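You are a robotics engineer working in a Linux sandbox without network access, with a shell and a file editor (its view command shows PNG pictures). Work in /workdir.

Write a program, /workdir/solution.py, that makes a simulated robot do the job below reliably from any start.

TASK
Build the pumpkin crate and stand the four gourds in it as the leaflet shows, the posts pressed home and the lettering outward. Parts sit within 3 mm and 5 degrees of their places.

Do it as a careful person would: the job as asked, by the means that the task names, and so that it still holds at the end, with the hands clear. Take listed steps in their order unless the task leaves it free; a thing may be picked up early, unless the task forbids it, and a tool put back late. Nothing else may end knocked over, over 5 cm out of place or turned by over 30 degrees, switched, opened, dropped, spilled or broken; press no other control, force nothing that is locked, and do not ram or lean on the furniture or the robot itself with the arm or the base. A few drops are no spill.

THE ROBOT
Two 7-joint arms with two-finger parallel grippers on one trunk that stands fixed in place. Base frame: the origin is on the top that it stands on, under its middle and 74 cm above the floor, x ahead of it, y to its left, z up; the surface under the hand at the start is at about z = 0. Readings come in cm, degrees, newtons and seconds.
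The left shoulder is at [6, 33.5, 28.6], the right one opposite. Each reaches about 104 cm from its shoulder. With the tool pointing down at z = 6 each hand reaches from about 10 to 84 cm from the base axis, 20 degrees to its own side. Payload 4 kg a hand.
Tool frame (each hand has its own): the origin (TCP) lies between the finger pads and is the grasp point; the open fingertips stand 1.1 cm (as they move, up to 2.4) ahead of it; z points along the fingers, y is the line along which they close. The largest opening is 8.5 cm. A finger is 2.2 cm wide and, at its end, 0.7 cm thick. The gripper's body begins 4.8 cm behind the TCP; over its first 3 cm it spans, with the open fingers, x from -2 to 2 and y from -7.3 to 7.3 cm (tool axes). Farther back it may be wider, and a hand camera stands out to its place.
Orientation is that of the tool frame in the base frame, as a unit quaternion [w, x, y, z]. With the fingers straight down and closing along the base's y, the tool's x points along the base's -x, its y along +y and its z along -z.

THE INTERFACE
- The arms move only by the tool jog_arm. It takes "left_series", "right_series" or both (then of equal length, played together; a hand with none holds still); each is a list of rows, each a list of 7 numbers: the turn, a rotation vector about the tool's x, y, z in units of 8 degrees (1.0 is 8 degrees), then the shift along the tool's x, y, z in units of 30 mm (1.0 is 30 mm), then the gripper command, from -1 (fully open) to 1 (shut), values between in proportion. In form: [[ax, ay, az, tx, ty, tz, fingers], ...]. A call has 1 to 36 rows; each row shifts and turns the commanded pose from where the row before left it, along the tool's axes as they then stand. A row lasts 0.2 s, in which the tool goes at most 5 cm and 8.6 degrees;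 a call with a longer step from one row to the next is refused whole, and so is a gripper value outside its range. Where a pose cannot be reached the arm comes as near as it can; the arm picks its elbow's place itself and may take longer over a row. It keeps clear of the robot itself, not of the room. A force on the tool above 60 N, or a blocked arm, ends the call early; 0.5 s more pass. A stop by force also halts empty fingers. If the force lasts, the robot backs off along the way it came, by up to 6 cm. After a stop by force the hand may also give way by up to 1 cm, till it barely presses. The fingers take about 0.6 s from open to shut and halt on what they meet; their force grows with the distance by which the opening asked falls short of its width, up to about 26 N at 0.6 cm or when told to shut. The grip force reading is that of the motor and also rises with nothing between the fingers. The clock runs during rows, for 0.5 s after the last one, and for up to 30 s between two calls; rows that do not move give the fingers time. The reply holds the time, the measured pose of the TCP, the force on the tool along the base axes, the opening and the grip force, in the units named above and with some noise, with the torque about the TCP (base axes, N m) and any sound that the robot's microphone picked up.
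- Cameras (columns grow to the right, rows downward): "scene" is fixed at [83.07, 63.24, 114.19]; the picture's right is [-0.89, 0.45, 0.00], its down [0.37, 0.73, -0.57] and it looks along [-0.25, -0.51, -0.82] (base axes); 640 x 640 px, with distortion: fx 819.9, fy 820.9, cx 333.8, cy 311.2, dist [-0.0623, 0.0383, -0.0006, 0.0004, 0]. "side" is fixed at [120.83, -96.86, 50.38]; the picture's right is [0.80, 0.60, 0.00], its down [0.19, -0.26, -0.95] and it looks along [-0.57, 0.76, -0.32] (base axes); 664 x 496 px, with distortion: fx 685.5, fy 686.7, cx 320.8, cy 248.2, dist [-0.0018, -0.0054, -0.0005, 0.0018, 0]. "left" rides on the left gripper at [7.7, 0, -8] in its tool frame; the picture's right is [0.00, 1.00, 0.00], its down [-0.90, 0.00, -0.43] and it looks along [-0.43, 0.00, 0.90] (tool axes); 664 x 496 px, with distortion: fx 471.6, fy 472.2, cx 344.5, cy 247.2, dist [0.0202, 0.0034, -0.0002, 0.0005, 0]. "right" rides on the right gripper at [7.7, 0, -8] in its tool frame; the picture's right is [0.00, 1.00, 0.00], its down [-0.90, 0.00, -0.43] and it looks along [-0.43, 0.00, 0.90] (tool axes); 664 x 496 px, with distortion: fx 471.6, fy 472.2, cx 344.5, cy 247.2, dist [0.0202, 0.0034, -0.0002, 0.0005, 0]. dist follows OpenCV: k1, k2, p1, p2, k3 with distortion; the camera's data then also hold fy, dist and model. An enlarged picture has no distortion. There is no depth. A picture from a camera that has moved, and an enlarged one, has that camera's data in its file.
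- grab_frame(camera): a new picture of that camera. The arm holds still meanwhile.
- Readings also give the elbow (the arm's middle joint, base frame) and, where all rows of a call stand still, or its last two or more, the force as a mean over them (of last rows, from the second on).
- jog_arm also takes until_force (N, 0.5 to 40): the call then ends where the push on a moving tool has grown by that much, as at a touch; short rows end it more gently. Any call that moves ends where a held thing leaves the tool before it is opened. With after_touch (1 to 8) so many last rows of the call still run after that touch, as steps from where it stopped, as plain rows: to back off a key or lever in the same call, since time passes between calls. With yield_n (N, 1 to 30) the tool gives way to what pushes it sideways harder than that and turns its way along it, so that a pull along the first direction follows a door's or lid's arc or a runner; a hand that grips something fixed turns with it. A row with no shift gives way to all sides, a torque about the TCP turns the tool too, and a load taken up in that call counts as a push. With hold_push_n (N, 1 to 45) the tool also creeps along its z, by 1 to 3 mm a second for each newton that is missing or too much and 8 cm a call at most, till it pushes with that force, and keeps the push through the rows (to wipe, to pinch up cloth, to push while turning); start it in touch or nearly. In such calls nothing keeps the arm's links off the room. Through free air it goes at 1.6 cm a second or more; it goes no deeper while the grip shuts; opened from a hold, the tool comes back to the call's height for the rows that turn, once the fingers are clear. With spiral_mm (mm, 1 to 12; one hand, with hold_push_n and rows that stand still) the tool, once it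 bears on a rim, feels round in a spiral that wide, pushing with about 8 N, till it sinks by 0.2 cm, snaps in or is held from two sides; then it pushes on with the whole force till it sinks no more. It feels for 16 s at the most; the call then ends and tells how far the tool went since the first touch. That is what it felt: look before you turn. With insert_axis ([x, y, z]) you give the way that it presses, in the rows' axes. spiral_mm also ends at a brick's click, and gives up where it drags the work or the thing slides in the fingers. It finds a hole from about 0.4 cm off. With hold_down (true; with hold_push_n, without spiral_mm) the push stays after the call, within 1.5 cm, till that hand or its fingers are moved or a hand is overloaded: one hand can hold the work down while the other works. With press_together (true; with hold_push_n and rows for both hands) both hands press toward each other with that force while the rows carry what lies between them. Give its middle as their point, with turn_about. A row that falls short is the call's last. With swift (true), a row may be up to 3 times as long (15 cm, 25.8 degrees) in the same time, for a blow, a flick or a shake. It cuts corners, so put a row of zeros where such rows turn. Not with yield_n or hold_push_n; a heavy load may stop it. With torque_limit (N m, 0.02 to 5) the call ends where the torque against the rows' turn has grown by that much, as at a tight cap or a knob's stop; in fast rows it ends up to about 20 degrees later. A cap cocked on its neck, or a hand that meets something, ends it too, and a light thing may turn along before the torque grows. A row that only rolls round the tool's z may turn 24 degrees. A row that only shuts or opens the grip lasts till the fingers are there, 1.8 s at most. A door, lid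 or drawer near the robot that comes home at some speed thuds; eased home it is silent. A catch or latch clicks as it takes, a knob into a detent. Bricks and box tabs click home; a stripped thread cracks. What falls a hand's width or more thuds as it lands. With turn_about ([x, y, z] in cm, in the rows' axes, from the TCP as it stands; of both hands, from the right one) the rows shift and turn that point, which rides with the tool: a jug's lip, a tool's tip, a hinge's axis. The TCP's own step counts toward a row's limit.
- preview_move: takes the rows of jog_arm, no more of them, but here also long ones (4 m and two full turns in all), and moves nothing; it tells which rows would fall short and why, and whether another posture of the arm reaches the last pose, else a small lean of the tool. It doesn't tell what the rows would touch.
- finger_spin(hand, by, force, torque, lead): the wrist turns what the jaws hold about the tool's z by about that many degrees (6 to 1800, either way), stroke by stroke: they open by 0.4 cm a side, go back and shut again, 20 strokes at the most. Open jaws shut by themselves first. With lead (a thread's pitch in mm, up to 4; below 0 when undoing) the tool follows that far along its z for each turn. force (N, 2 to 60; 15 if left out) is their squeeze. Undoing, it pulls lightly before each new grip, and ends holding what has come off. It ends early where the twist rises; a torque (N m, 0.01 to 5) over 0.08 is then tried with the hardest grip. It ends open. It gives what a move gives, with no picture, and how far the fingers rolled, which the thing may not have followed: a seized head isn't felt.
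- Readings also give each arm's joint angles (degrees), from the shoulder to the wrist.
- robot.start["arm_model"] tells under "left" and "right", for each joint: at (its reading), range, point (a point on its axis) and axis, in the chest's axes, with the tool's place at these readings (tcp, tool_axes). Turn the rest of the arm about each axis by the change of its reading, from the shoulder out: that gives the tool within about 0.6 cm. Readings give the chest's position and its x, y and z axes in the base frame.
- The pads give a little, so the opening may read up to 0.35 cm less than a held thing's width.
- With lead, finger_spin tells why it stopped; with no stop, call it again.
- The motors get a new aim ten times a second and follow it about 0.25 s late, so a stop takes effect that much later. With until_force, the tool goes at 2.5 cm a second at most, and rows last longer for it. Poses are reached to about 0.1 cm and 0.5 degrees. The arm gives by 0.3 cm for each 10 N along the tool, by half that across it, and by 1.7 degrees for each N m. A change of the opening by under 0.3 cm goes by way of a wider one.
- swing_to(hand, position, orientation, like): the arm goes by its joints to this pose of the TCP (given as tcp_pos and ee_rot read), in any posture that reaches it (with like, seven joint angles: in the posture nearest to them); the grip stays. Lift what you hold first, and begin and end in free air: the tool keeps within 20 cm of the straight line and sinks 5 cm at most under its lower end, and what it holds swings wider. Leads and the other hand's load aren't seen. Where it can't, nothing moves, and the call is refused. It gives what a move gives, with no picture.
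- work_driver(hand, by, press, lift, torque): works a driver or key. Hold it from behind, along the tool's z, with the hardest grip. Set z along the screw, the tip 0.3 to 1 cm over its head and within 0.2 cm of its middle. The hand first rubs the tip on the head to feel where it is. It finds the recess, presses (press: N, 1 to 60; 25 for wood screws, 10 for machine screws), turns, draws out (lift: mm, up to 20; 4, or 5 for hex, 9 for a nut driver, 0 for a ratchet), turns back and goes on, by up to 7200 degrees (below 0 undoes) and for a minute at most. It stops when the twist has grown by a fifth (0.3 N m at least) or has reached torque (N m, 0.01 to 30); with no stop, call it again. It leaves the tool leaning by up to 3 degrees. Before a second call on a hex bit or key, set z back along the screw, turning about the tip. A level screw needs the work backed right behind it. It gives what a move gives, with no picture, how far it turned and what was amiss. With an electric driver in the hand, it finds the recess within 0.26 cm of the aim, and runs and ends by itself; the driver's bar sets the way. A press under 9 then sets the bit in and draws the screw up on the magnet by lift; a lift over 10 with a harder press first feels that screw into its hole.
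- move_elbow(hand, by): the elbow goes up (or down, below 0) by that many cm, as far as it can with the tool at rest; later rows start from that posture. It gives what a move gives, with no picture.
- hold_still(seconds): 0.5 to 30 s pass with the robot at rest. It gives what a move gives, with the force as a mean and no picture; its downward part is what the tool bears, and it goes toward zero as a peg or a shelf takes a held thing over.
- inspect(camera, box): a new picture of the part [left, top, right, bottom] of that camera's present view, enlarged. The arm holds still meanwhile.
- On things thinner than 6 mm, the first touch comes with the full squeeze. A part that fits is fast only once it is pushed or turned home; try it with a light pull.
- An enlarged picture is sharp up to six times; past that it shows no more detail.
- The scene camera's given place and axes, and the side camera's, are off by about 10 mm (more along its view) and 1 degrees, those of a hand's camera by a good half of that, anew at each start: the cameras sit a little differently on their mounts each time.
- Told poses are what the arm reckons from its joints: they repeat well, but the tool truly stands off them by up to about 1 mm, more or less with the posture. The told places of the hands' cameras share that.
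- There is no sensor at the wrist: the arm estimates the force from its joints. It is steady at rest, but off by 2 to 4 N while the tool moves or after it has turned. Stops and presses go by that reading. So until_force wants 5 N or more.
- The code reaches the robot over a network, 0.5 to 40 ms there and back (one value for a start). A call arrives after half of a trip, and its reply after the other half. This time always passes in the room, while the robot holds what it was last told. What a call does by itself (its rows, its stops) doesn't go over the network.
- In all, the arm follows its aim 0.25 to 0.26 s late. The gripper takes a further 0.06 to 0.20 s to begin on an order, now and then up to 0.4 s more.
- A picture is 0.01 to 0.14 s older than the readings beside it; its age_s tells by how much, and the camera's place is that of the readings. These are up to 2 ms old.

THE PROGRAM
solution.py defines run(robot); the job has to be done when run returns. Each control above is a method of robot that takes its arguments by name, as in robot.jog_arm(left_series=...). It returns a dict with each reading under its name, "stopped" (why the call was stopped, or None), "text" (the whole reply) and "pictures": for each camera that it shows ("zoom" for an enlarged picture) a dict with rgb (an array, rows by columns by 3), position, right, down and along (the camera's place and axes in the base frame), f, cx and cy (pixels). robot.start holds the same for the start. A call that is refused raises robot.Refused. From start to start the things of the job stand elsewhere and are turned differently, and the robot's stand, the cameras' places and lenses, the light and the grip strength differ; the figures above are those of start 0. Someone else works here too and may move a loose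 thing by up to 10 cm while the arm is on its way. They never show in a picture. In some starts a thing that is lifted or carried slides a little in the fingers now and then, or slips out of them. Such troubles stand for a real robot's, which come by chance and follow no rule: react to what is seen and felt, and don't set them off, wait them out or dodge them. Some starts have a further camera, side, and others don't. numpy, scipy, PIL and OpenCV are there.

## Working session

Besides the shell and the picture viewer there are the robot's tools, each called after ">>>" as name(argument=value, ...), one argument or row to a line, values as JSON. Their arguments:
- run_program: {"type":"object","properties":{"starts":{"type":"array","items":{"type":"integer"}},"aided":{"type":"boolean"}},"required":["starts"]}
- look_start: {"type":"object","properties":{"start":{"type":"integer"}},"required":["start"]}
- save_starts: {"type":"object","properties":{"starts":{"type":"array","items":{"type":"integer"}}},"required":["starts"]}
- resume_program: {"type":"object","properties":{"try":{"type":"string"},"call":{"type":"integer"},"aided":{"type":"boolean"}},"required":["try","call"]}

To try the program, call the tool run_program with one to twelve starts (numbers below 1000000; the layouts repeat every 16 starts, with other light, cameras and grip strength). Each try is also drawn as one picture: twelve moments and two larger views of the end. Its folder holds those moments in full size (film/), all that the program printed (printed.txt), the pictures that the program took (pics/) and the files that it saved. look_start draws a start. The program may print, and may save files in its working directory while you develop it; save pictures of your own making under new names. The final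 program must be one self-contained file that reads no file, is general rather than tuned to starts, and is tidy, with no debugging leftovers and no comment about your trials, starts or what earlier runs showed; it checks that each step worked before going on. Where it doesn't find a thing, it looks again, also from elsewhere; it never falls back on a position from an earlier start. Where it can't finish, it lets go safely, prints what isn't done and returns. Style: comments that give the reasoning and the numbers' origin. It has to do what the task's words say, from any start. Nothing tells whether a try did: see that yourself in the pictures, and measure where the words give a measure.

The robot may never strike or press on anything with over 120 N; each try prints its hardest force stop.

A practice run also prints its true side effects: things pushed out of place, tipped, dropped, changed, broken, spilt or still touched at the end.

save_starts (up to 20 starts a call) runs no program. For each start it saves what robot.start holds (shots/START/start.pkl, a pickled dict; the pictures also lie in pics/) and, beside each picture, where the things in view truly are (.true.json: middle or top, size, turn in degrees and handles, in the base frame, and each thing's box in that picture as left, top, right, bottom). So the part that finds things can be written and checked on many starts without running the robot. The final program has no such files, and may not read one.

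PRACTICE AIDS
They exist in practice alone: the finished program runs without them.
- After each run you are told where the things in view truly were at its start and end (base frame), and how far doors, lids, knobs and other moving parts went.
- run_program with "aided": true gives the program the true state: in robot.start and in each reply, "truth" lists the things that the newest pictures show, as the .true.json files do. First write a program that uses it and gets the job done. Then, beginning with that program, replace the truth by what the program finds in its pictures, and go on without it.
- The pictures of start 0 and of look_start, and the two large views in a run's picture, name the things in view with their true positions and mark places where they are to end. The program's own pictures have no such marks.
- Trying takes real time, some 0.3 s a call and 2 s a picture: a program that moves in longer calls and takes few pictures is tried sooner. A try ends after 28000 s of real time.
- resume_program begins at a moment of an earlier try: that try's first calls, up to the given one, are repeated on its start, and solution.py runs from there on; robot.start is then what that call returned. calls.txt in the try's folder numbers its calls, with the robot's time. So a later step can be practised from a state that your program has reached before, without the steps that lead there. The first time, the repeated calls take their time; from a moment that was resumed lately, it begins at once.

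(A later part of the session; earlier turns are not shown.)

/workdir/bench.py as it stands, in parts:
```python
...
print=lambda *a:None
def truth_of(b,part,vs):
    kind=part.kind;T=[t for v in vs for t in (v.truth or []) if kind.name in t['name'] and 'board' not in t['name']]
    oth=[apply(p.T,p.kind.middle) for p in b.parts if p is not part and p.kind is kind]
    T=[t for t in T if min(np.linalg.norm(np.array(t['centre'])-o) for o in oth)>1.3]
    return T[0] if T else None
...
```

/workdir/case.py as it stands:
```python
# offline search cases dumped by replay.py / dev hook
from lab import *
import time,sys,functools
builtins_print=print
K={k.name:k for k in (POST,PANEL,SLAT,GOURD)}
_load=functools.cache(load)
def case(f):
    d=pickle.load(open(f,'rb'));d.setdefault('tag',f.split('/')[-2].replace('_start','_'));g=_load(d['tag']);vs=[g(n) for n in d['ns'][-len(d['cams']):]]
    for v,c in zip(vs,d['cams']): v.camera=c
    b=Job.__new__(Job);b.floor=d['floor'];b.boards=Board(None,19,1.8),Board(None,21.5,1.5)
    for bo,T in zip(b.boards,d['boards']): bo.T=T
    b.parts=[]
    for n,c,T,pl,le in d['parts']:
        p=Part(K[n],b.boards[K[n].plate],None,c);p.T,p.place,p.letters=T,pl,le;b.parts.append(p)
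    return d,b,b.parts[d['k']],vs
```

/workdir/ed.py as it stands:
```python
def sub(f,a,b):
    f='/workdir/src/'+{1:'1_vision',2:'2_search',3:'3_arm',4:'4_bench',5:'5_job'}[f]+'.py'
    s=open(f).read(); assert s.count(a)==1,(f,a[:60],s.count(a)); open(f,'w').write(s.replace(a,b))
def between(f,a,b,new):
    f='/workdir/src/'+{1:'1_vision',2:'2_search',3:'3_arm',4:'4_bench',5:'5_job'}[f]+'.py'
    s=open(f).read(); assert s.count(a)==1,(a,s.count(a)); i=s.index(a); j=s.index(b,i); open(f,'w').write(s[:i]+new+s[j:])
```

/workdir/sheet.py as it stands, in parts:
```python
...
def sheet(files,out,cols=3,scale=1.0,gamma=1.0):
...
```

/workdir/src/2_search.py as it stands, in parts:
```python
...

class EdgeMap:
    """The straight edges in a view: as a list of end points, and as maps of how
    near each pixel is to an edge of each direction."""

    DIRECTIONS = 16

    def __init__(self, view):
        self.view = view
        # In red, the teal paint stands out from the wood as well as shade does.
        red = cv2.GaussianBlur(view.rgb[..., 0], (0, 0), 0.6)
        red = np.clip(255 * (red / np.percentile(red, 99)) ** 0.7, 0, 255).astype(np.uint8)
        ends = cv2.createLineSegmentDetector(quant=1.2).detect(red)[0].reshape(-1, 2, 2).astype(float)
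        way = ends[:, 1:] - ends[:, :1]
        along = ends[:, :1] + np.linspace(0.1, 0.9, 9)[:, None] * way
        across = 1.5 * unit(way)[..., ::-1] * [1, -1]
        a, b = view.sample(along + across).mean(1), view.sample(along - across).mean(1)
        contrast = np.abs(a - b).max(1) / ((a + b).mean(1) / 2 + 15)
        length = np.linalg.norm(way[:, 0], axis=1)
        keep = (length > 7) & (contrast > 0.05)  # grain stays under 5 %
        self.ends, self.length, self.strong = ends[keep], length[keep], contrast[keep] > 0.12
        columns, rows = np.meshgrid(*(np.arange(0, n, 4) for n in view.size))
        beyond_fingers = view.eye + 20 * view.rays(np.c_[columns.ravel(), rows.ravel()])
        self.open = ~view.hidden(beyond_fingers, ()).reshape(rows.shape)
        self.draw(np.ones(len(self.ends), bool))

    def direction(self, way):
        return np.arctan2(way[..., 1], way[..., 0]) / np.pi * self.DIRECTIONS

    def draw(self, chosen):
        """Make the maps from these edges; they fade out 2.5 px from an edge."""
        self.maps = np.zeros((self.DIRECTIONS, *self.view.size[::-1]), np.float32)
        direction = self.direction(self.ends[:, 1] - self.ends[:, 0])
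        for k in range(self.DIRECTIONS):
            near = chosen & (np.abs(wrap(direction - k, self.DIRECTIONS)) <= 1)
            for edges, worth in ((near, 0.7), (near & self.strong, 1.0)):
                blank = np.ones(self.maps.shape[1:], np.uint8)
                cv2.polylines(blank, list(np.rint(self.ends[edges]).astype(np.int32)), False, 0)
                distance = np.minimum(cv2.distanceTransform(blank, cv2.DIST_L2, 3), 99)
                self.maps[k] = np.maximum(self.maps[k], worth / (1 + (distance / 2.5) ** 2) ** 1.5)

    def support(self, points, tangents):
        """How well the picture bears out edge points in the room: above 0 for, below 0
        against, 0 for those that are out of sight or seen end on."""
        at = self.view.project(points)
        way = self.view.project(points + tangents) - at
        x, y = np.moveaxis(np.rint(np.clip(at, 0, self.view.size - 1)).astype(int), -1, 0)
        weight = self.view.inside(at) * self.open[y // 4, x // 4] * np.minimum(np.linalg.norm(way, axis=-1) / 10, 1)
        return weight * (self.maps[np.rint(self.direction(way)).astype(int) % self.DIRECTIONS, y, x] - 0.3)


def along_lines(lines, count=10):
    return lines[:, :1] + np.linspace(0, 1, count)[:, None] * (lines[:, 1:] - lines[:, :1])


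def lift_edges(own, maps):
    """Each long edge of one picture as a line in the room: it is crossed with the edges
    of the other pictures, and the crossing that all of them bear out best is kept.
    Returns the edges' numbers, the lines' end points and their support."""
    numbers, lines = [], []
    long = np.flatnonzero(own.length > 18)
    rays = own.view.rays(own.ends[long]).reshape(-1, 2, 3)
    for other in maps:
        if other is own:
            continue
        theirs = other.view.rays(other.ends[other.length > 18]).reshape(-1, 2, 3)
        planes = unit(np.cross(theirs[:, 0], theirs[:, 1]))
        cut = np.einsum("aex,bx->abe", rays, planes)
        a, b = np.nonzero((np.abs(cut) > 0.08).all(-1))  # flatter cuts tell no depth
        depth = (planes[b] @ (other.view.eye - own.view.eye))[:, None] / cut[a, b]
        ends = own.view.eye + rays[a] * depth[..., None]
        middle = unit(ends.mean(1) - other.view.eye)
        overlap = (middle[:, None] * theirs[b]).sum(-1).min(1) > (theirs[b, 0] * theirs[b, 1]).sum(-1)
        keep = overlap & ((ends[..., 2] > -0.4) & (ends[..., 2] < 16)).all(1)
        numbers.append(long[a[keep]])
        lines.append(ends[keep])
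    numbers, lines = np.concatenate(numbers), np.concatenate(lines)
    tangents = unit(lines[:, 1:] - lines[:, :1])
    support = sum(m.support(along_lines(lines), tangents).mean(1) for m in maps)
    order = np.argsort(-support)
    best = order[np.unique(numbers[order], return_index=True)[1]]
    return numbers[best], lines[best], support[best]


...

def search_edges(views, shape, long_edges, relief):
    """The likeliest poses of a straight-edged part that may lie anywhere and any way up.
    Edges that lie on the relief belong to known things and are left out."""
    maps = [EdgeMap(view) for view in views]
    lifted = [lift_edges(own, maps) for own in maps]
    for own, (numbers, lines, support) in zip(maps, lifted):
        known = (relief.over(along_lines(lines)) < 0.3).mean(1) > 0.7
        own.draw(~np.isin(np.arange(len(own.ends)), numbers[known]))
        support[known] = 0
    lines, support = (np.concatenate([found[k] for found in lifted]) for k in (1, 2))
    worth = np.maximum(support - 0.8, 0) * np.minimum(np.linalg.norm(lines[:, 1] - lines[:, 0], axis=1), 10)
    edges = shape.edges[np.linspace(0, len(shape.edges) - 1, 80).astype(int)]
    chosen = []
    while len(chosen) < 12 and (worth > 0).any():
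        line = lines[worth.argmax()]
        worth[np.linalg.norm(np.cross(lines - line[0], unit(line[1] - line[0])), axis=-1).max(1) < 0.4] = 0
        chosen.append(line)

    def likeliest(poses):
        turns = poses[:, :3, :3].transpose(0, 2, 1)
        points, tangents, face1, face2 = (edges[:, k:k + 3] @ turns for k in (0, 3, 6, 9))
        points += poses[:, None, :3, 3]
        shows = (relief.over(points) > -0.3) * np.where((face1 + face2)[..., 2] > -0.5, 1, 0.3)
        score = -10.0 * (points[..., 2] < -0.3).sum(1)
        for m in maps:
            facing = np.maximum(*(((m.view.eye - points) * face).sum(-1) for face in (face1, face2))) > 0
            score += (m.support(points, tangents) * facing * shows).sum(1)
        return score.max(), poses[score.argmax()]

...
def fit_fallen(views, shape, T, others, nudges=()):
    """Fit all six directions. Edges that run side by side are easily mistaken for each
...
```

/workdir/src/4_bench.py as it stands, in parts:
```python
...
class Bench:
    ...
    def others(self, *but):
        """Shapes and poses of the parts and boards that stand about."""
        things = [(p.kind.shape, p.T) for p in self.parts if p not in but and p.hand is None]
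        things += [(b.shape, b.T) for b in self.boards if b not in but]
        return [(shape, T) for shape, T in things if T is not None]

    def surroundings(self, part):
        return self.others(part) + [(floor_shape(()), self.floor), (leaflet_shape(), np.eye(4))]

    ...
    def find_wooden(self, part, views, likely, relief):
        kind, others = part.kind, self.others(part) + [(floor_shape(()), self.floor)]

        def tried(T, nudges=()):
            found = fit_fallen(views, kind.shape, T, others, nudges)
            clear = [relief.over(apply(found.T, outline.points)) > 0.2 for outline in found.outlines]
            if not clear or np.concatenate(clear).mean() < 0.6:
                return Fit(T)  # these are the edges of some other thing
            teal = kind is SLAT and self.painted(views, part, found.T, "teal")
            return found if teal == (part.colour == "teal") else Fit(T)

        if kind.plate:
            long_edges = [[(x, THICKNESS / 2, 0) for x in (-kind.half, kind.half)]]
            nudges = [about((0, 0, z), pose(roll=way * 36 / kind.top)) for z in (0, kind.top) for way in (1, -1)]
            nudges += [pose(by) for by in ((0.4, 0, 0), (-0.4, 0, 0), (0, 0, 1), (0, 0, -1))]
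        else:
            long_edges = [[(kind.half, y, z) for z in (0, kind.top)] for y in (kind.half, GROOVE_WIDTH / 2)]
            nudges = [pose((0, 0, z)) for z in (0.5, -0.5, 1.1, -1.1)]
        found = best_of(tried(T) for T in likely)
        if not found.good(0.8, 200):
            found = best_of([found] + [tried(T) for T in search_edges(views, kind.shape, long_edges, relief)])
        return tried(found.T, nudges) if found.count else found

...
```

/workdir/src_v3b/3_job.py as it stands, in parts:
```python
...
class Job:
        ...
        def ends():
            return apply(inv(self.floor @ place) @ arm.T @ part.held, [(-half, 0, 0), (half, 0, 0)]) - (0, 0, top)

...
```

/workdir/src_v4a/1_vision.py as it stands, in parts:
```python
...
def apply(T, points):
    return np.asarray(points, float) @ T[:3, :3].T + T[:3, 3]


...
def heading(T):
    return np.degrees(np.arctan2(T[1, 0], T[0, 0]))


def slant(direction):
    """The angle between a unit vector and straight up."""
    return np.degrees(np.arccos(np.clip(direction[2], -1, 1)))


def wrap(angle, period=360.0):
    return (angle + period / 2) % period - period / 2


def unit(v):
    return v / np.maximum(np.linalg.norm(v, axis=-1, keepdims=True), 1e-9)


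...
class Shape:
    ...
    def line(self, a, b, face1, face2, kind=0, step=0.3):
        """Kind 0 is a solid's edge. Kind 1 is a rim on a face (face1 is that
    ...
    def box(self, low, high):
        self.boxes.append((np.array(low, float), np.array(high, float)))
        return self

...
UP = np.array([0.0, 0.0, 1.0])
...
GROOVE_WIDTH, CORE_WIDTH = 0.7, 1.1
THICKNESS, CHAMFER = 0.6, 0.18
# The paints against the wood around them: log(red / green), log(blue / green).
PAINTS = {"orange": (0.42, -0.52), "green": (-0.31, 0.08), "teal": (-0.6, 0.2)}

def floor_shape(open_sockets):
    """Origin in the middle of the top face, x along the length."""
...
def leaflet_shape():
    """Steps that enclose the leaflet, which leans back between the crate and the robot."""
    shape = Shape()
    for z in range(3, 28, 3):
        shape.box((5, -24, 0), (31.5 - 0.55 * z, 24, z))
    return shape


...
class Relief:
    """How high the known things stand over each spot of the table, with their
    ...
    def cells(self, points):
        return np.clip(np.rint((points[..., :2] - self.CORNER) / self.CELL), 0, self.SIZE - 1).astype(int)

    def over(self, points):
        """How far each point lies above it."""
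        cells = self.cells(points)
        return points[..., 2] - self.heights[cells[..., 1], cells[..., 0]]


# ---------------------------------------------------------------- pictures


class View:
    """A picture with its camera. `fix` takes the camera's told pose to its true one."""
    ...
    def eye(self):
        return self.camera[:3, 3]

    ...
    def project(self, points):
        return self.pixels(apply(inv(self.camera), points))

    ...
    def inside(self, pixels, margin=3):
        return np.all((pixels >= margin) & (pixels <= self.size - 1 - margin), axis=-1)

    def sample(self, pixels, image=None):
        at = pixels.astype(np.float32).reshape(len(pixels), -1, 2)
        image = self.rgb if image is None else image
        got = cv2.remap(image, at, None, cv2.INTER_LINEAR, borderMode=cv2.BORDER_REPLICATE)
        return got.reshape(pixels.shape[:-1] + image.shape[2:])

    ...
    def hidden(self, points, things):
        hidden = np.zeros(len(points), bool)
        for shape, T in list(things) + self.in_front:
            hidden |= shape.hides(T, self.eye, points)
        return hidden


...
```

View /workdir/v/t.png

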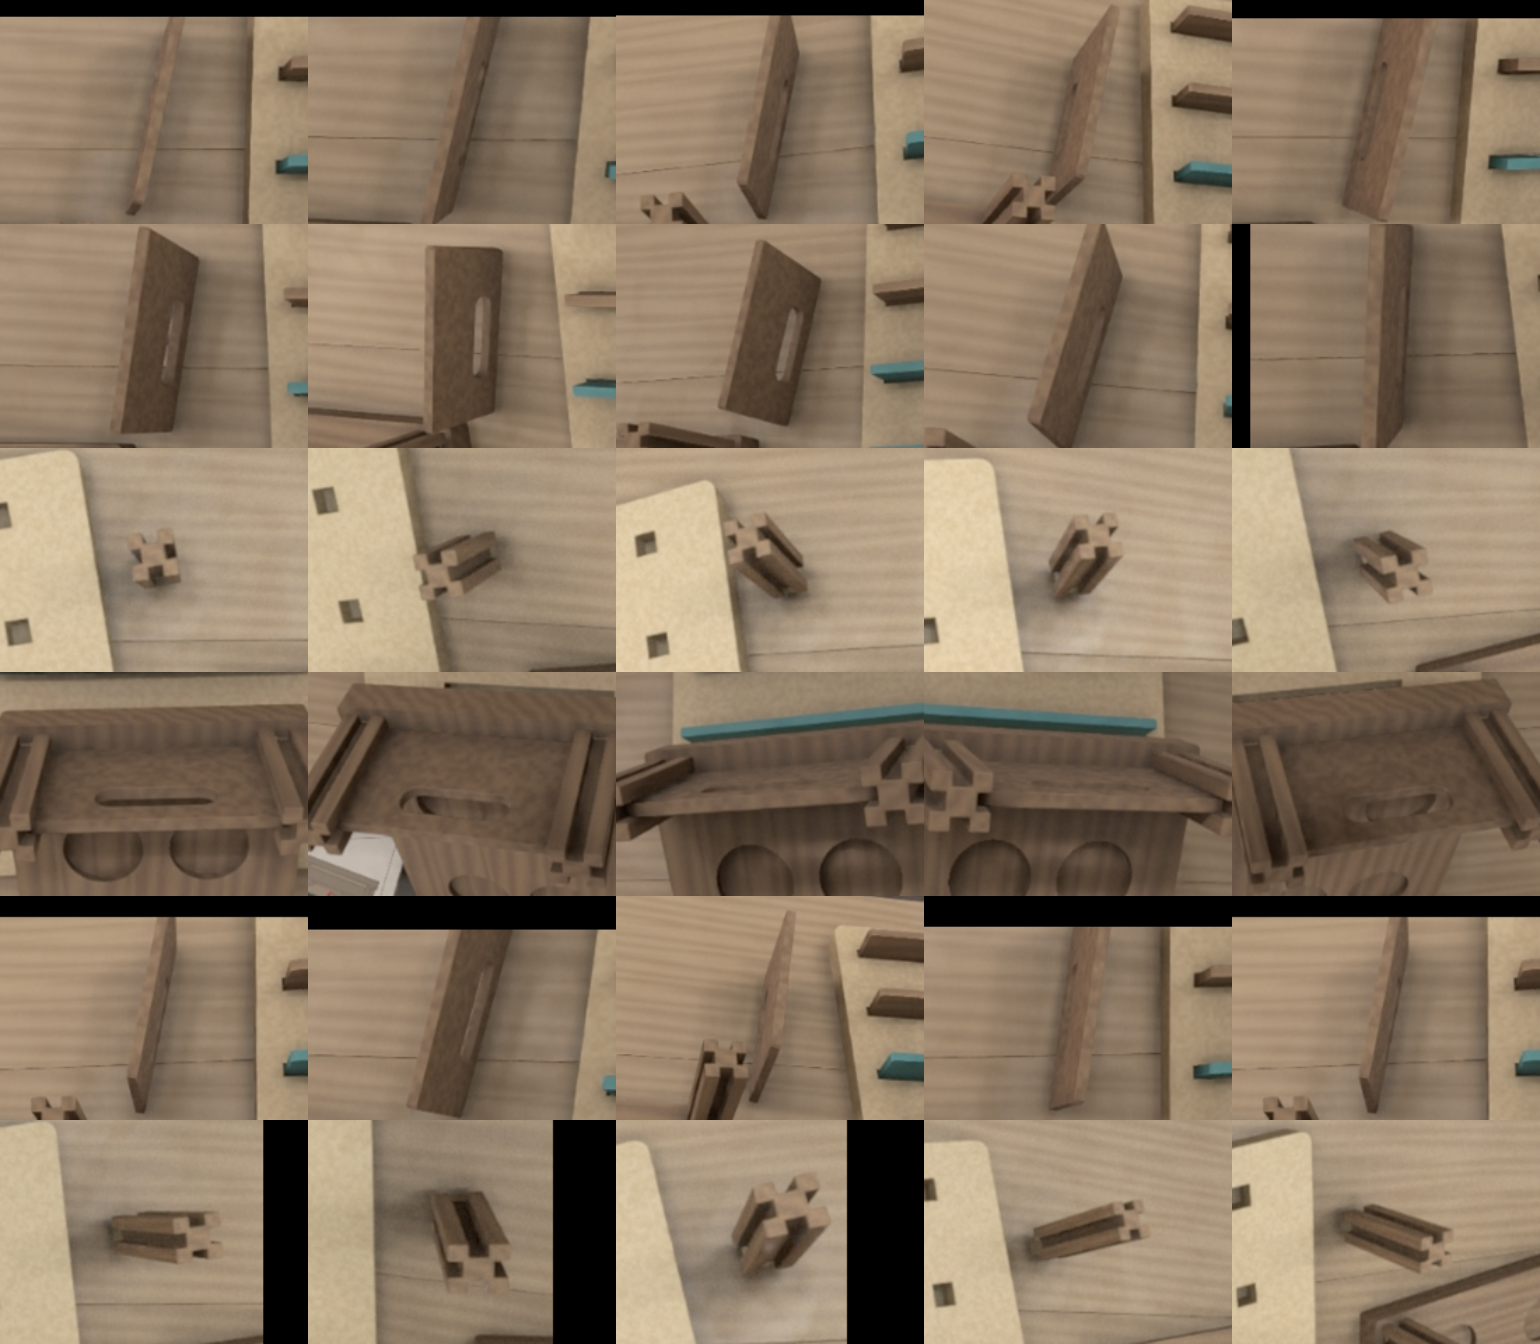

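```bash
cd /workdir; cat > t17.py <<'E'
from bench import *
for f in sys.argv[1:]:
    d,b,part,vs=case(f);kind=part.kind;relief=Relief(b.surroundings(part),.3);tr=truth_of(b,part,vs);c=np.array(tr['centre'],float)
    builtins.print(f,c,tr['yaw'],tr['tilt'])
    maps=[EdgeMap(v) for v in vs];lifted=[lift_edges(o,maps) for o in maps]
    for own,(numbers,lines,support) in zip(maps,lifted):
        known=(relief.over(along_lines(lines))<.3).mean(1)>.7
        own.draw(~np.isin(np.arange(len(own.ends)),numbers[known]));support[known]=0
    lines,support=(np.concatenate([found[k] for found in lifted]) for k in (1,2))
    strong=np.concatenate([m.strong[l[0]] for m,l in zip(maps,lifted)])
    worth=np.maximum(support-.8,0)*np.minimum(np.linalg.norm(lines[:,1]-lines[:,0],axis=1),10)
    n=0
    while n<40 and (worth>0).any():
        k=worth.argmax();line=lines[k];w=worth[k]
        worth[np.linalg.norm(np.cross(lines-line[0],unit(line[1]-line[0])),axis=-1).max(1)<.4]=0;n+=1
        near=np.linalg.norm(line.mean(0)-c)<kind.half+3.5
        if n<=12 or near: builtins.print(n,line[0],line[1],round(support[k],2),round(w,1),strong[k],'<<<' if near else '')
E
python t17.py runs/015_start4/case298.pkl runs/015_start6/case132.pkl runs/016_start6/case284.pkl
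```

```text
runs/015_start4/case298.pkl [52.3 -9.6  3. ] -12.0 180
1 [ 49.21 -31.25   1.9 ] [ 48.97 -18.02   2.03] 3.19 23.9 True 
2 [ 54.15 -35.55   2.01] [ 54.03 -23.87   1.82] 2.76 19.6 True 
3 [ 39.63 -31.45   1.95] [ 39.43 -20.84   1.74] 2.74 19.4 True 
4 [ 50.94 -37.03   0.67] [ 35.39 -37.42   0.46] 2.53 17.3 True 
5 [ 31.64 -29.79   0.38] [ 31.85 -21.04   0.8 ] 2.78 17.3 True 
6 [ 54.02 -24.6    1.94] [ 53.81 -16.12   2.12] 2.81 17.0 True 
7 [ 44.07 -26.48   2.3 ] [ 43.96 -17.26   2.36] 2.55 16.1 True 
8 [ 61.22 -37.     0.39] [ 50.83 -37.12   0.51] 2.09 12.9 True 
9 [ 32.63 -25.53   2.8 ] [ 32.45 -19.     2.32] 2.7 12.4 True 
10 [ 49.38 -17.46   3.84] [ 49.7  -34.59   3.67] 2.02 12.2 True 
11 [ 54.2  -35.98   2.58] [ 54.02 -20.99   2.06] 2.01 12.1 True 
12 [ 33.   -32.42   4.02] [ 32.68 -25.58   2.9 ] 2.48 11.7 False 
23 [49.9  -9.43  0.94] [ 54.03 -10.28   1.07] 2.85 8.7 True <<<
25 [48.93 -9.35  6.15] [ 56.97 -10.84   6.1 ] 1.82 8.3 False <<<
33 [ 57.33 -10.88   5.41] [ 57.2  -10.92  -0.16] 2.02 6.8 True <<<
runs/015_start6/case132.pkl [55.3 13.4  4. ] 99.0 0
1 [49.73 -0.57  1.21] [48.79  8.86  2.38] 2.17 13.1 True 
2 [36.65  7.22  3.23] [37.72 -0.7   3.58] 1.93 9.0 False 
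3 [36.97  0.78  2.73] [36.18  6.41  2.45] 2.23 8.1 False 
4 [30.68  4.11  5.09] [30.33 -2.19  4.8 ] 1.89 6.9 True 
5 [50.26  3.16  4.32] [49.92  9.28  6.19] 1.84 6.6 True 
6 [50.9   2.45  1.2 ] [50.94  6.76  1.12] 2.34 6.6 True 
7 [37.5  -1.5   3.92] [36.45  5.75  3.35] 1.69 6.5 False 
8 [49.82  4.87  5.42] [49.92  0.2   4.67] 2.17 6.5 False 
9 [44.95 -2.46  3.99] [44.39  1.76  3.25] 2.26 6.3 True 
10 [40.69  4.74  3.14] [40.21  9.29  3.37] 2.15 6.2 True 
11 [33.71  8.99  0.72] [45.04 10.85  0.78] 1.41 6.1 True 
12 [50.64  1.86  2.31] [50.81 -2.02  1.64] 2.32 6.0 True 
runs/016_start6/case284.pkl [ 37.3 -14.1   3.8] 114.0 11
1 [ 42.06 -35.54   1.87] [ 43.11 -20.12   1.94] 2.53 17.3 True 
2 [ 37.59 -33.78   1.82] [ 38.34 -23.22   1.96] 2.31 15.1 True 
3 [ 53.42 -20.82   3.82] [ 52.52 -33.27   3.9 ] 2.28 14.8 True 
4 [ 29.88 -34.63   0.36] [ 31.05 -18.26   0.35] 1.89 10.9 True 
5 [50.79 -2.92  0.36] [50.8   9.36  0.66] 1.86 10.6 True 
6 [ 43.68 -19.81   3.97] [ 43.04 -29.26   4.  ] 1.88 10.2 True 
7 [ 51.98 -38.06   1.79] [ 52.51 -30.83   1.75] 2.06 9.1 True 
8 [ 43.38 -24.01   4.45] [ 42.58 -36.42   4.39] 1.65 8.5 True 
9 [ 29.92 -37.84   2.37] [ 30.52 -27.02   2.95] 1.59 7.9 True 
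10 [50.61 -3.75  1.48] [50.79  3.32  0.84] 1.89 7.8 True 
11 [34.99 -4.93  0.63] [34.48  0.23  0.29] 2.26 7.6 True 
12 [ 47.67 -23.19  11.94] [ 46.95 -33.23  11.96] 1.56 7.6 True 
21 [ 38.03 -16.07   4.19] [ 36.28 -11.85   2.88] 1.9 5.2 True <<<
25 [ 36.7  -12.8    3.77] [ 38.2  -16.49   4.16] 2.05 5.0 True <<<
36 [ 40.26 -16.26   5.77] [ 45.95 -16.1    7.35] 1.47 3.9 True <<<
39 [ 37.68 -13.6    2.63] [ 39.17 -16.86   3.64] 1.77 3.6 True <<<
```

```bash
cd /workdir; cp -r src src_v4b; cat > t18.py <<'E'
from bench import *
def first_hits(view, pixels, relief):
    rays = view.rays(pixels)
    heights = np.arange(12, -0.05, -0.1)
    points = view.eye + rays[:, None] * ((heights - view.eye[2]) / rays[:, 2:])[..., None]
    return points[np.arange(len(rays)), (relief.over(points) < 0.05).argmax(1)]
def explained(own, maps, relief, things):
    view=own.view
    way = own.ends[:, 1:] - own.ends[:, :1]
    along = own.ends[:, :1] + np.linspace(0.1, 0.9, 7)[:, None] * way
    across = 1.7 * unit(way)[..., ::-1] * [1, -1]
    px=np.stack([along+across,along-across],2)
    P=first_hits(view,px.reshape(-1,2),relief).reshape(*px.shape[:3],3)
    def step(v,px):
        g=np.log(v.sample(px)[...,0]+15); return g[...,0]-g[...,1]
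    mine=step(view,px).mean(1)
    out=[]
    for lift in (0,.6):
        Q=P+(view.eye-P)*(lift/(view.eye-P)[...,2:]);s=n=0
        for m in maps:
            if m is own: continue
            at=m.view.project(Q)
            seen=(m.view.inside(at)&~m.view.hidden((P+.4*UP).reshape(-1,3),things).reshape(at.shape[:3])).all(-1)
            w=seen.mean(1);r=(step(m.view,at)*seen).sum(1)/np.maximum(seen.sum(1),1)/mine
            s=s+w*np.clip(r,0,.9);n=n+w
        out.append(s/np.maximum(n,1e-3))
    return out[0],out[1],n
if __name__=='__main__':
    ims=[]
    for f in sys.argv[1:]:
        d,b,part,vs=case(f);kind=part.kind;rel=Relief(b.surroundings(part),0);t=time.time()
        maps=[EdgeMap(v) for v in vs]
        for own in maps[:3]:
            a,c,n=explained(own,maps,rel,b.others(part))
            im=(255*(own.view.rgb[...,::-1]/255)**.7).astype(np.uint8).copy()
            for e,x,y,k in zip(own.ends,a,c,n):
                col=(255,0,0) if x>.55 and x>y-.05 else (0,255,255) if x>.55 else (128,128,128) if k<.5 else (0,0,255)
                cv2.line(im,tuple(e[0].astype(int)),tuple(e[1].astype(int)),col,1)
            ims.append(im)
        builtins.print(time.time()-t)
    sheet.sheet(ims,'v/t.png',3,1)
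E
python t18.py runs/016_start6/case284.pkl runs/015_start6/case132.pkl runs/016_start5/case448.pkl
```

```text
6.489628314971924
8.914504289627075
5.835618019104004
```

View /workdir/v/t.png

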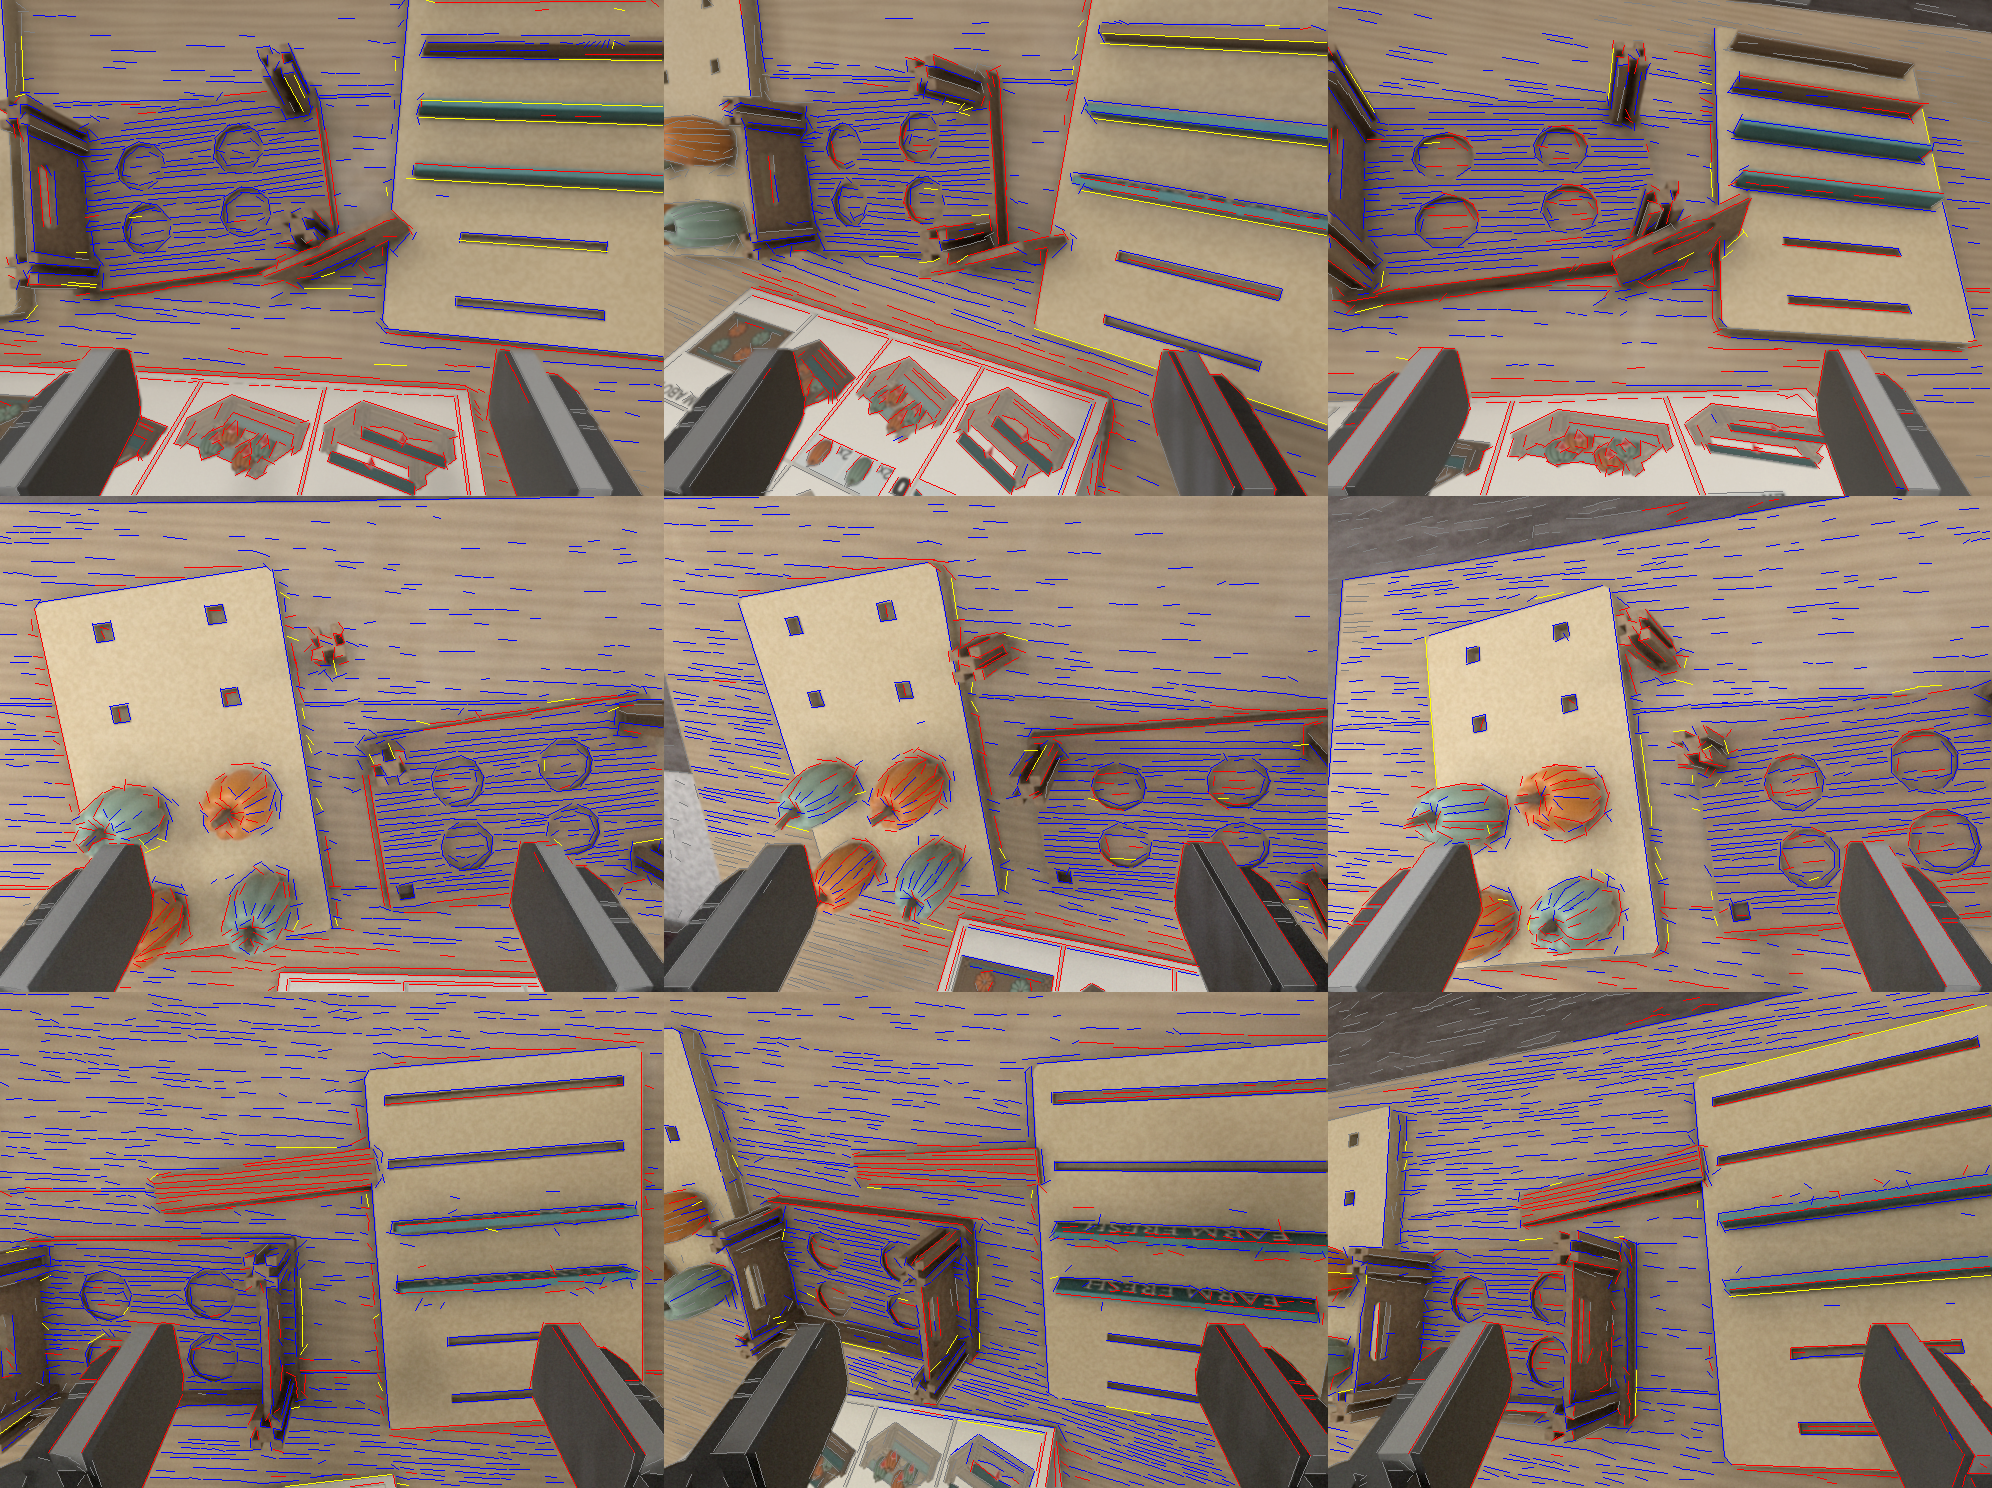

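```bash
cd /workdir; python - <<'E'
from ed import *
between(2,'class EdgeMap:','def along_lines','''class EdgeMap:
    """The straight edges in a view: as a list of end points, and as maps of how
    near each pixel is to an edge of each direction."""

    DIRECTIONS = 16

    def __init__(self, view):
        self.view = view
        # In red, the teal paint stands out from the wood as well as shade does.
        red = cv2.GaussianBlur(view.rgb[..., 0], (0, 0), 0.6)
        self.light = np.log(red + 15)
        red = np.clip(255 * (red / np.percentile(red, 99)) ** 0.7, 0, 255).astype(np.uint8)
        self.ends = cv2.createLineSegmentDetector(quant=1.2).detect(red)[0].reshape(-1, 2, 2).astype(float)
        columns, rows = np.meshgrid(*(np.arange(0, n, 4) for n in view.size))
        beyond_fingers = view.eye + 20 * view.rays(np.c_[columns.ravel(), rows.ravel()])
        covered = view.hidden(beyond_fingers, ()).reshape(rows.shape)
        self.open = ~ndimage.binary_dilation(covered, iterations=2)
        sides = self.sides()
        self.keep((self.lengths() > 7) & (np.abs(self.steps(sides).mean(1)) > 0.04) & self.shows(sides).all(2).any(1))

    def keep(self, chosen):
        self.ends = self.ends[chosen]

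    def lengths(self):
        return np.linalg.norm(self.ends[:, 1] - self.ends[:, 0], axis=1)

    def sides(self):
        """Pairs of pixels along each edge, one on either side of it."""
        across = 1.7 * unit(self.ends[:, 1:] - self.ends[:, :1])[..., ::-1] * [1, -1]
        along = along_lines(self.ends, 8)[:, 1:-1]
        return np.stack([along + across, along - across], 2)

    def steps(self, sides):
        """The relative change of brightness within each pair."""
        return self.view.sample(sides, self.light) @ [1, -1]

    def shows(self, pixels):
        x, y = np.moveaxis(np.clip(pixels, 0, self.view.size - 1).astype(int) // 4, -1, 0)
        return self.view.inside(pixels) & self.open[y, x]

    def explained(self, maps, relief):
        """Which edges are grain, shadows or marks on the known things: laid on the relief,
        they show in the other pictures too, and no worse than a plate's thickness higher."""
        sides, eye = self.sides(), self.view.eye
        ground = relief.hits(eye, self.view.rays(sides)).reshape(*sides.shape[:3], 3)
        own, likeness = self.steps(sides).mean(1, keepdims=True), []
        for points in (ground, ground + (eye - ground) * THICKNESS / (eye - ground)[..., 2:]):
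            total, seen = 0, 1e-3
            for other in set(maps) - {self}:
                at = other.view.project(points)
                shown = other.shows(at).all(2)
                total += np.clip((shown * other.steps(at) / own).mean(1), 0, 0.9 * shown.mean(1))
                seen += shown.mean(1)
            likeness.append(total / seen)
        on_leaflet = (ground[..., 0] < LEAFLET_FOOT).all((1, 2))
        return on_leaflet | (likeness[0] > np.maximum(0.55, likeness[1] - 0.05))

    def direction(self, way):
        return np.arctan2(way[..., 1], way[..., 0]) / np.pi * self.DIRECTIONS

    def draw(self):
        """Make the maps; they fade out 2.5 px from an edge."""
        self.maps = np.zeros((self.DIRECTIONS, *self.view.size[::-1]), np.float32)
        direction = self.direction(self.ends[:, 1] - self.ends[:, 0])
        strong = np.abs(self.steps(self.sides()).mean(1)) > 0.12  # more than grain
        for k in range(self.DIRECTIONS):
            near = np.abs(wrap(direction - k, self.DIRECTIONS)) <= 1
            for edges, worth in ((near, 0.7), (near & strong, 1.0)):
                blank = np.ones(self.maps.shape[1:], np.uint8)
                cv2.polylines(blank, list(np.rint(self.ends[edges]).astype(np.int32)), False, 0)
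                distance = np.minimum(cv2.distanceTransform(blank, cv2.DIST_L2, 3), 99)
                self.maps[k] = np.maximum(self.maps[k], worth / (1 + (distance / 2.5) ** 2) ** 1.5)

    def support(self, points, tangents):
        """How well the picture bears out edge points in the room: above 0 for, below 0
        against, 0 for those that are out of sight or seen end on."""
        at = self.view.project(points)
        way = self.view.project(points + tangents) - at
        x, y = np.moveaxis(np.rint(np.clip(at, 0, self.view.size - 1)).astype(int), -1, 0)
        weight = self.shows(at) * np.minimum(np.linalg.norm(way, axis=-1) / 10, 1)
        return weight * (self.maps[np.rint(self.direction(way)).astype(int) % self.DIRECTIONS, y, x] - 0.25)


''')
sub(2,"long = np.flatnonzero(own.length > 18)","long = np.flatnonzero(own.lengths() > 14)")
sub(2,"other.ends[other.length > 18]","other.ends[other.lengths() > 14]")
sub(2,"""    tangents = unit(lines[:, 1:] - lines[:, :1])
    support = sum(m.support(along_lines(lines), tangents).mean(1) for m in maps)
""","""    points = along_lines(lines, 11)
    support = sum(m.support(points[:, :-1], 5 * np.diff(points, axis=1)).mean(1) for m in maps)
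""")
between(2,'def search_edges(','    edges = shape.edges[np','''def search_edges(views, shape, long_edges, things):
    """The likeliest poses of a straight-edged part that may lie anywhere and any way up.
    Edges that belong to the known things are left out."""
    maps = [EdgeMap(view) for view in views]
    exact, relief = Relief(things, 0), Relief(things, 0.5)
    for own in maps:
        own.keep(~own.explained(maps, exact))
        own.draw()
    found = []
    for own, (numbers, lines, support) in zip(maps, [lift_edges(own, maps) for own in maps]):
        known = (relief.over(along_lines(lines)) < 0.3).mean(1) > 0.7
        own.keep(~np.isin(np.arange(len(own.ends)), numbers[known]))
        own.draw()
        found.append(lines[~known])
    lines = np.concatenate(found)
    worth = np.maximum(line_support(lines, maps) - 0.8, 0) * np.linalg.norm(lines[:, 1] - lines[:, 0], axis=1).clip(0, 8)
''')
sub(2,"""    points = along_lines(lines, 11)
    support = sum(m.support(points[:, :-1], 5 * np.diff(points, axis=1)).mean(1) for m in maps)
    order = np.argsort(-support)
    best = order[np.unique(numbers[order], return_index=True)[1]]
    return numbers[best], lines[best], support[best]
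""","""    order = np.argsort(-line_support(lines, maps))
    best = order[np.unique(numbers[order], return_index=True)[1]]
    return numbers[best], lines[best]
""")
sub(2,"Returns the edges' numbers, the lines' end points and their support.","Returns the edges' numbers and the lines' end points.")
sub(2,"(numbers, lines, support) in zip","(numbers, lines) in zip")
sub(2,"def lift_edges(",'''def line_support(lines, maps):
    return sum(m.support(along_lines(lines), (lines[:, 1:] - lines[:, :1]) / 2).mean(1) for m in maps)


def lift_edges(''')
sub(2,"    def likeliest(poses):","    SEEN.append(chosen)  #D\n\n    def likeliest(poses):")
sub(2,"class EdgeMap:","SEEN = []  #D\nclass EdgeMap:")
sub(2,"(relief.over(points) > -0.3)","(exact.over(points) > -0.3)")
sub(1,"""        return points[..., 2] - self.heights[cells[..., 1], cells[..., 0]]
""","""        return points[..., 2] - self.heights[cells[..., 1], cells[..., 0]]

    def hits(self, eye, rays):
        \"\"\"Where rays that go down from the eye meet it; no part is over 11 cm high.\"\"\"
        points = eye + rays[:, None] * ((np.linspace(11, 0, 111) - eye[2]) / rays[:, 2:])[..., None]
        return points[np.arange(len(rays)), (self.over(points) < 0.05).argmax(1)]
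""")
sub(1,"shape.box((5, -24, 0), (31.5 - 0.55 * z, 24, z))","shape.box((5, -24, 0), (LEAFLET_FOOT + 1.5 - 0.55 * z, 24, z))")
sub(1,"THICKNESS, CHAMFER = 0.6, 0.18\n","THICKNESS, CHAMFER = 0.6, 0.18\nLEAFLET_FOOT = 30.0  # in x, with a margin\n")
sub(4,"search_edges(views, kind.shape, long_edges, relief)","search_edges(views, kind.shape, long_edges, self.surroundings(part))")
E
cat > set1.txt <<'E'
runs/015_start4/case265.pkl runs/015_start4/case277.pkl runs/015_start4/case288.pkl runs/015_start4/case298.pkl runs/015_start4/case308.pkl runs/015_start6/case132.pkl runs/015_start6/case166.pkl runs/015_start6/case177.pkl runs/016_start4/case212.pkl runs/016_start4/case235.pkl runs/016_start4/case248.pkl runs/016_start6/case135.pkl runs/016_start6/case147.pkl runs/016_start6/case170.pkl runs/016_start6/case284.pkl runs/016_start6/case297.pkl runs/016_start6/case311.pkl runs/016_start6/case346.pkl runs/016_start5/case418.pkl runs/016_start5/case448.pkl runs/016_start4/case408.pkl runs/015_start5/case070.pkl
E
export OMP_NUM_THREADS=1; time python bench.py $(cat set1.txt) | sed 's/.*01\([56]\)_start/\1_/'
```

```text
5_4/case265.pkl end panel  views 5/5 T miss   0.1 tilt   0 0.88  423  13s
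5_4/case277.pkl end panel  views 5/5 T miss   0.1 tilt   1 0.80  480  14s
5_4/case288.pkl end panel  views 5/5 T miss   0.1 tilt 180 0.88  451  12s
5_4/case298.pkl end panel  views 5/5 T miss   0.2 tilt 180 0.83  551  14s
5_4/case308.pkl end panel  views 5/5 T miss   0.1 tilt 179 0.84  398  14s
5_6/case132.pkl post       views 5/5 T miss   0.6 tilt   0 0.92  939  14s
5_6/case166.pkl post       views 5/5 T miss   0.7 tilt   5 0.70  651  14s
5_6/case177.pkl post       views 5/5 T miss   0.6 tilt 180 0.93  953  14s
6_4/case212.pkl end panel  views 4/4 T miss  14.9 tilt  54 0.46  227  12s
6_4/case235.pkl end panel  views 4/4 T miss   0.1 tilt 180 0.83  392  12s
6_4/case248.pkl end panel  views 4/4 T miss   0.2 tilt 180 0.87  383  10s
6_6/case135.pkl post       views 5/5 T miss   0.6 tilt   0 0.90 1006  13s
6_6/case147.pkl post       views 4/4 T miss   0.6 tilt   0 0.92  722   9s
6_6/case170.pkl post       views 5/5 T miss   0.6 tilt 180 0.89  959  14s
6_6/case284.pkl end panel  views 4/4 T miss  26.6 tilt  94 0.00    0  10s
6_6/case297.pkl end panel  views 4/4 T miss   0.1 tilt 169 0.81  430  11s
6_6/case311.pkl end panel  views 5/5 T miss   0.1 tilt  11 0.78  477  14s
6_6/case346.pkl end panel  views 4/5 T miss   3.8 tilt 100 0.55  160  14s
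6_5/case418.pkl slat       views 4/4 T miss   0.0 tilt  91 0.88  486  18s
6_5/case448.pkl slat       views 5/5 T miss   0.0 tilt  89 0.85  637  21s
6_4/case408.pkl slat       views 4/4 T miss   0.2 tilt   5 0.90  520  17s
5_5/case070.pkl post       views 5/5 T miss   0.5 tilt  89 0.76  526  12s
real	2m34.278s
user	4m28.943s
sys	0m25.443s
```

```bash
cd /workdir; cat > t19.py <<'E'
from bench import *
for f in sys.argv[1:]:
    d,b,part,vs=case(f);kind=part.kind;rel=Relief(b.surroundings(part),.3);tr=truth_of(b,part,vs);c=np.array(tr['centre'],float)
    builtins.print(f,c,tr['yaw'],tr['tilt'])
    le=[[(x, THICKNESS / 2, 0) for x in (-kind.half, kind.half)]] if kind.plate else [[(kind.half, y, z) for z in (0, kind.top)] for y in (kind.half, GROOVE_WIDTH / 2)]
    st=search_edges(vs,kind.shape,le,b.surroundings(part))
    for l in SEEN[-1]: builtins.print(l[0],l[1])
    for T in st:
        r=fit_fallen(vs,kind.shape,T,b.others(part)+[(floor_shape(()),b.floor)])
        builtins.print(apply(T,kind.middle),round(heading(T)),round(slant(T[:3,2])),'->',apply(r.T,kind.middle),round(r.share,2),r.count)
E
python t19.py runs/016_start6/case284.pkl runs/016_start4/case212.pkl
```

```text
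runs/016_start6/case284.pkl [ 37.3 -14.1   3.8] 114.0 11
[ 51.7  -33.31   4.74] [ 52.59 -21.08   4.65]
[ 38.03 -16.07   4.19] [ 36.28 -11.85   2.88]
[ 36.7  -12.8    3.77] [ 38.2  -16.49   4.16]
[ 37.51 -14.54   6.22] [ 38.85 -17.71   7.81]
[ 47.01 -34.08   5.71] [ 47.89 -21.46   5.71]
[ 37.68 -13.6    2.63] [ 39.17 -16.86   3.64]
[35.2  -9.28  6.4 ] [ 36.86 -13.69   7.14]
[ 38.87 -16.18   3.47] [ 36.76 -11.28   2.47]
[ 51.   -23.59  13.13] [ 50.23 -32.35  13.78]
[ 52.1  -32.22   3.18] [ 51.72 -37.29   3.31]
[35.08 -9.72  2.74] [34.61 -8.25  3.64]
[33.4   5.37  1.18] [33.06  7.87  0.11]
[ 54.13 -27.63   6.95] 86 36 -> [ 54.17 -27.9    6.71] 0.43 125
[ 52.81 -28.48  15.51] 85 42 -> [ 52.61 -28.5   16.55] 0.58 38
[ 55.09 -32.37   3.51] 86 78 -> [ 55.31 -32.79   2.91] 0.46 69
[ 54.99 -33.78   2.91] 86 90 -> [ 54.8  -34.06   2.35] 0.51 125
[ 55.12 -27.72   4.4 ] 86 90 -> [ 55.24 -27.78   4.23] 0.33 94
[ 53.56 -28.72  13.19] 85 90 -> [ 53.77 -28.54  13.15] 0.55 57
runs/016_start4/case212.pkl [53.  -9.4  3. ] -10.0 180
[ 44.35 -26.09   4.67] [ 44.21 -17.52   4.61]
[48.02 -8.28  0.94] [47.96 -8.19  5.98]
[35.88 16.73  3.82] [39.79 18.06  2.56]
[ 52.73 -24.08   8.22] [ 52.66 -17.59   8.19]
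[ 45.62 -19.83  12.35] [ 45.7  -23.84  12.17]
[ 44.51 -18.08   9.04] [ 44.61 -24.21   9.1 ]
[ 48.08 -15.43  14.34] [ 48.13 -22.54  14.34]
[39.5  16.79  3.61] [36.26 16.6   3.91]
[31.2   9.2   1.43] [31.17 12.85  1.03]
[31.32 -2.92  0.43] [31.36  7.42  0.32]
[ 31.73 -31.02   1.15] [ 31.82 -25.02   0.68]
[40.57 17.    5.36] [43.62 18.36  3.74]
[ 55.13 -20.97   9.99] 91 48 -> [ 55.08 -21.21   9.65] 0.45 83
[ 46.73 -22.62   6.43] 91 48 -> [ 46.7  -22.44   6.54] 0.44 208
[34.36  2.57  0.39] 90 84 -> [34.33  2.95  0.12] 0.87 45
[40.19 21.22  3.12] -161 67 -> [40.25 20.64  2.87] 0.45 44
[34.34  2.57  0.07] 90 90 -> [34.53  2.63  1.94] 0.35 103
[ 34.81 -25.61   0.43] 89 90 -> [ 34.88 -26.03   0.47] 0.42 59
[ 51.11 -19.85  14.04] 90 90 -> [ 50.87 -20.05  14.5 ] 0.41 79
[39.49 21.13  2.03] -161 90 -> [39.87 21.1   2.71] 0.53 88
```

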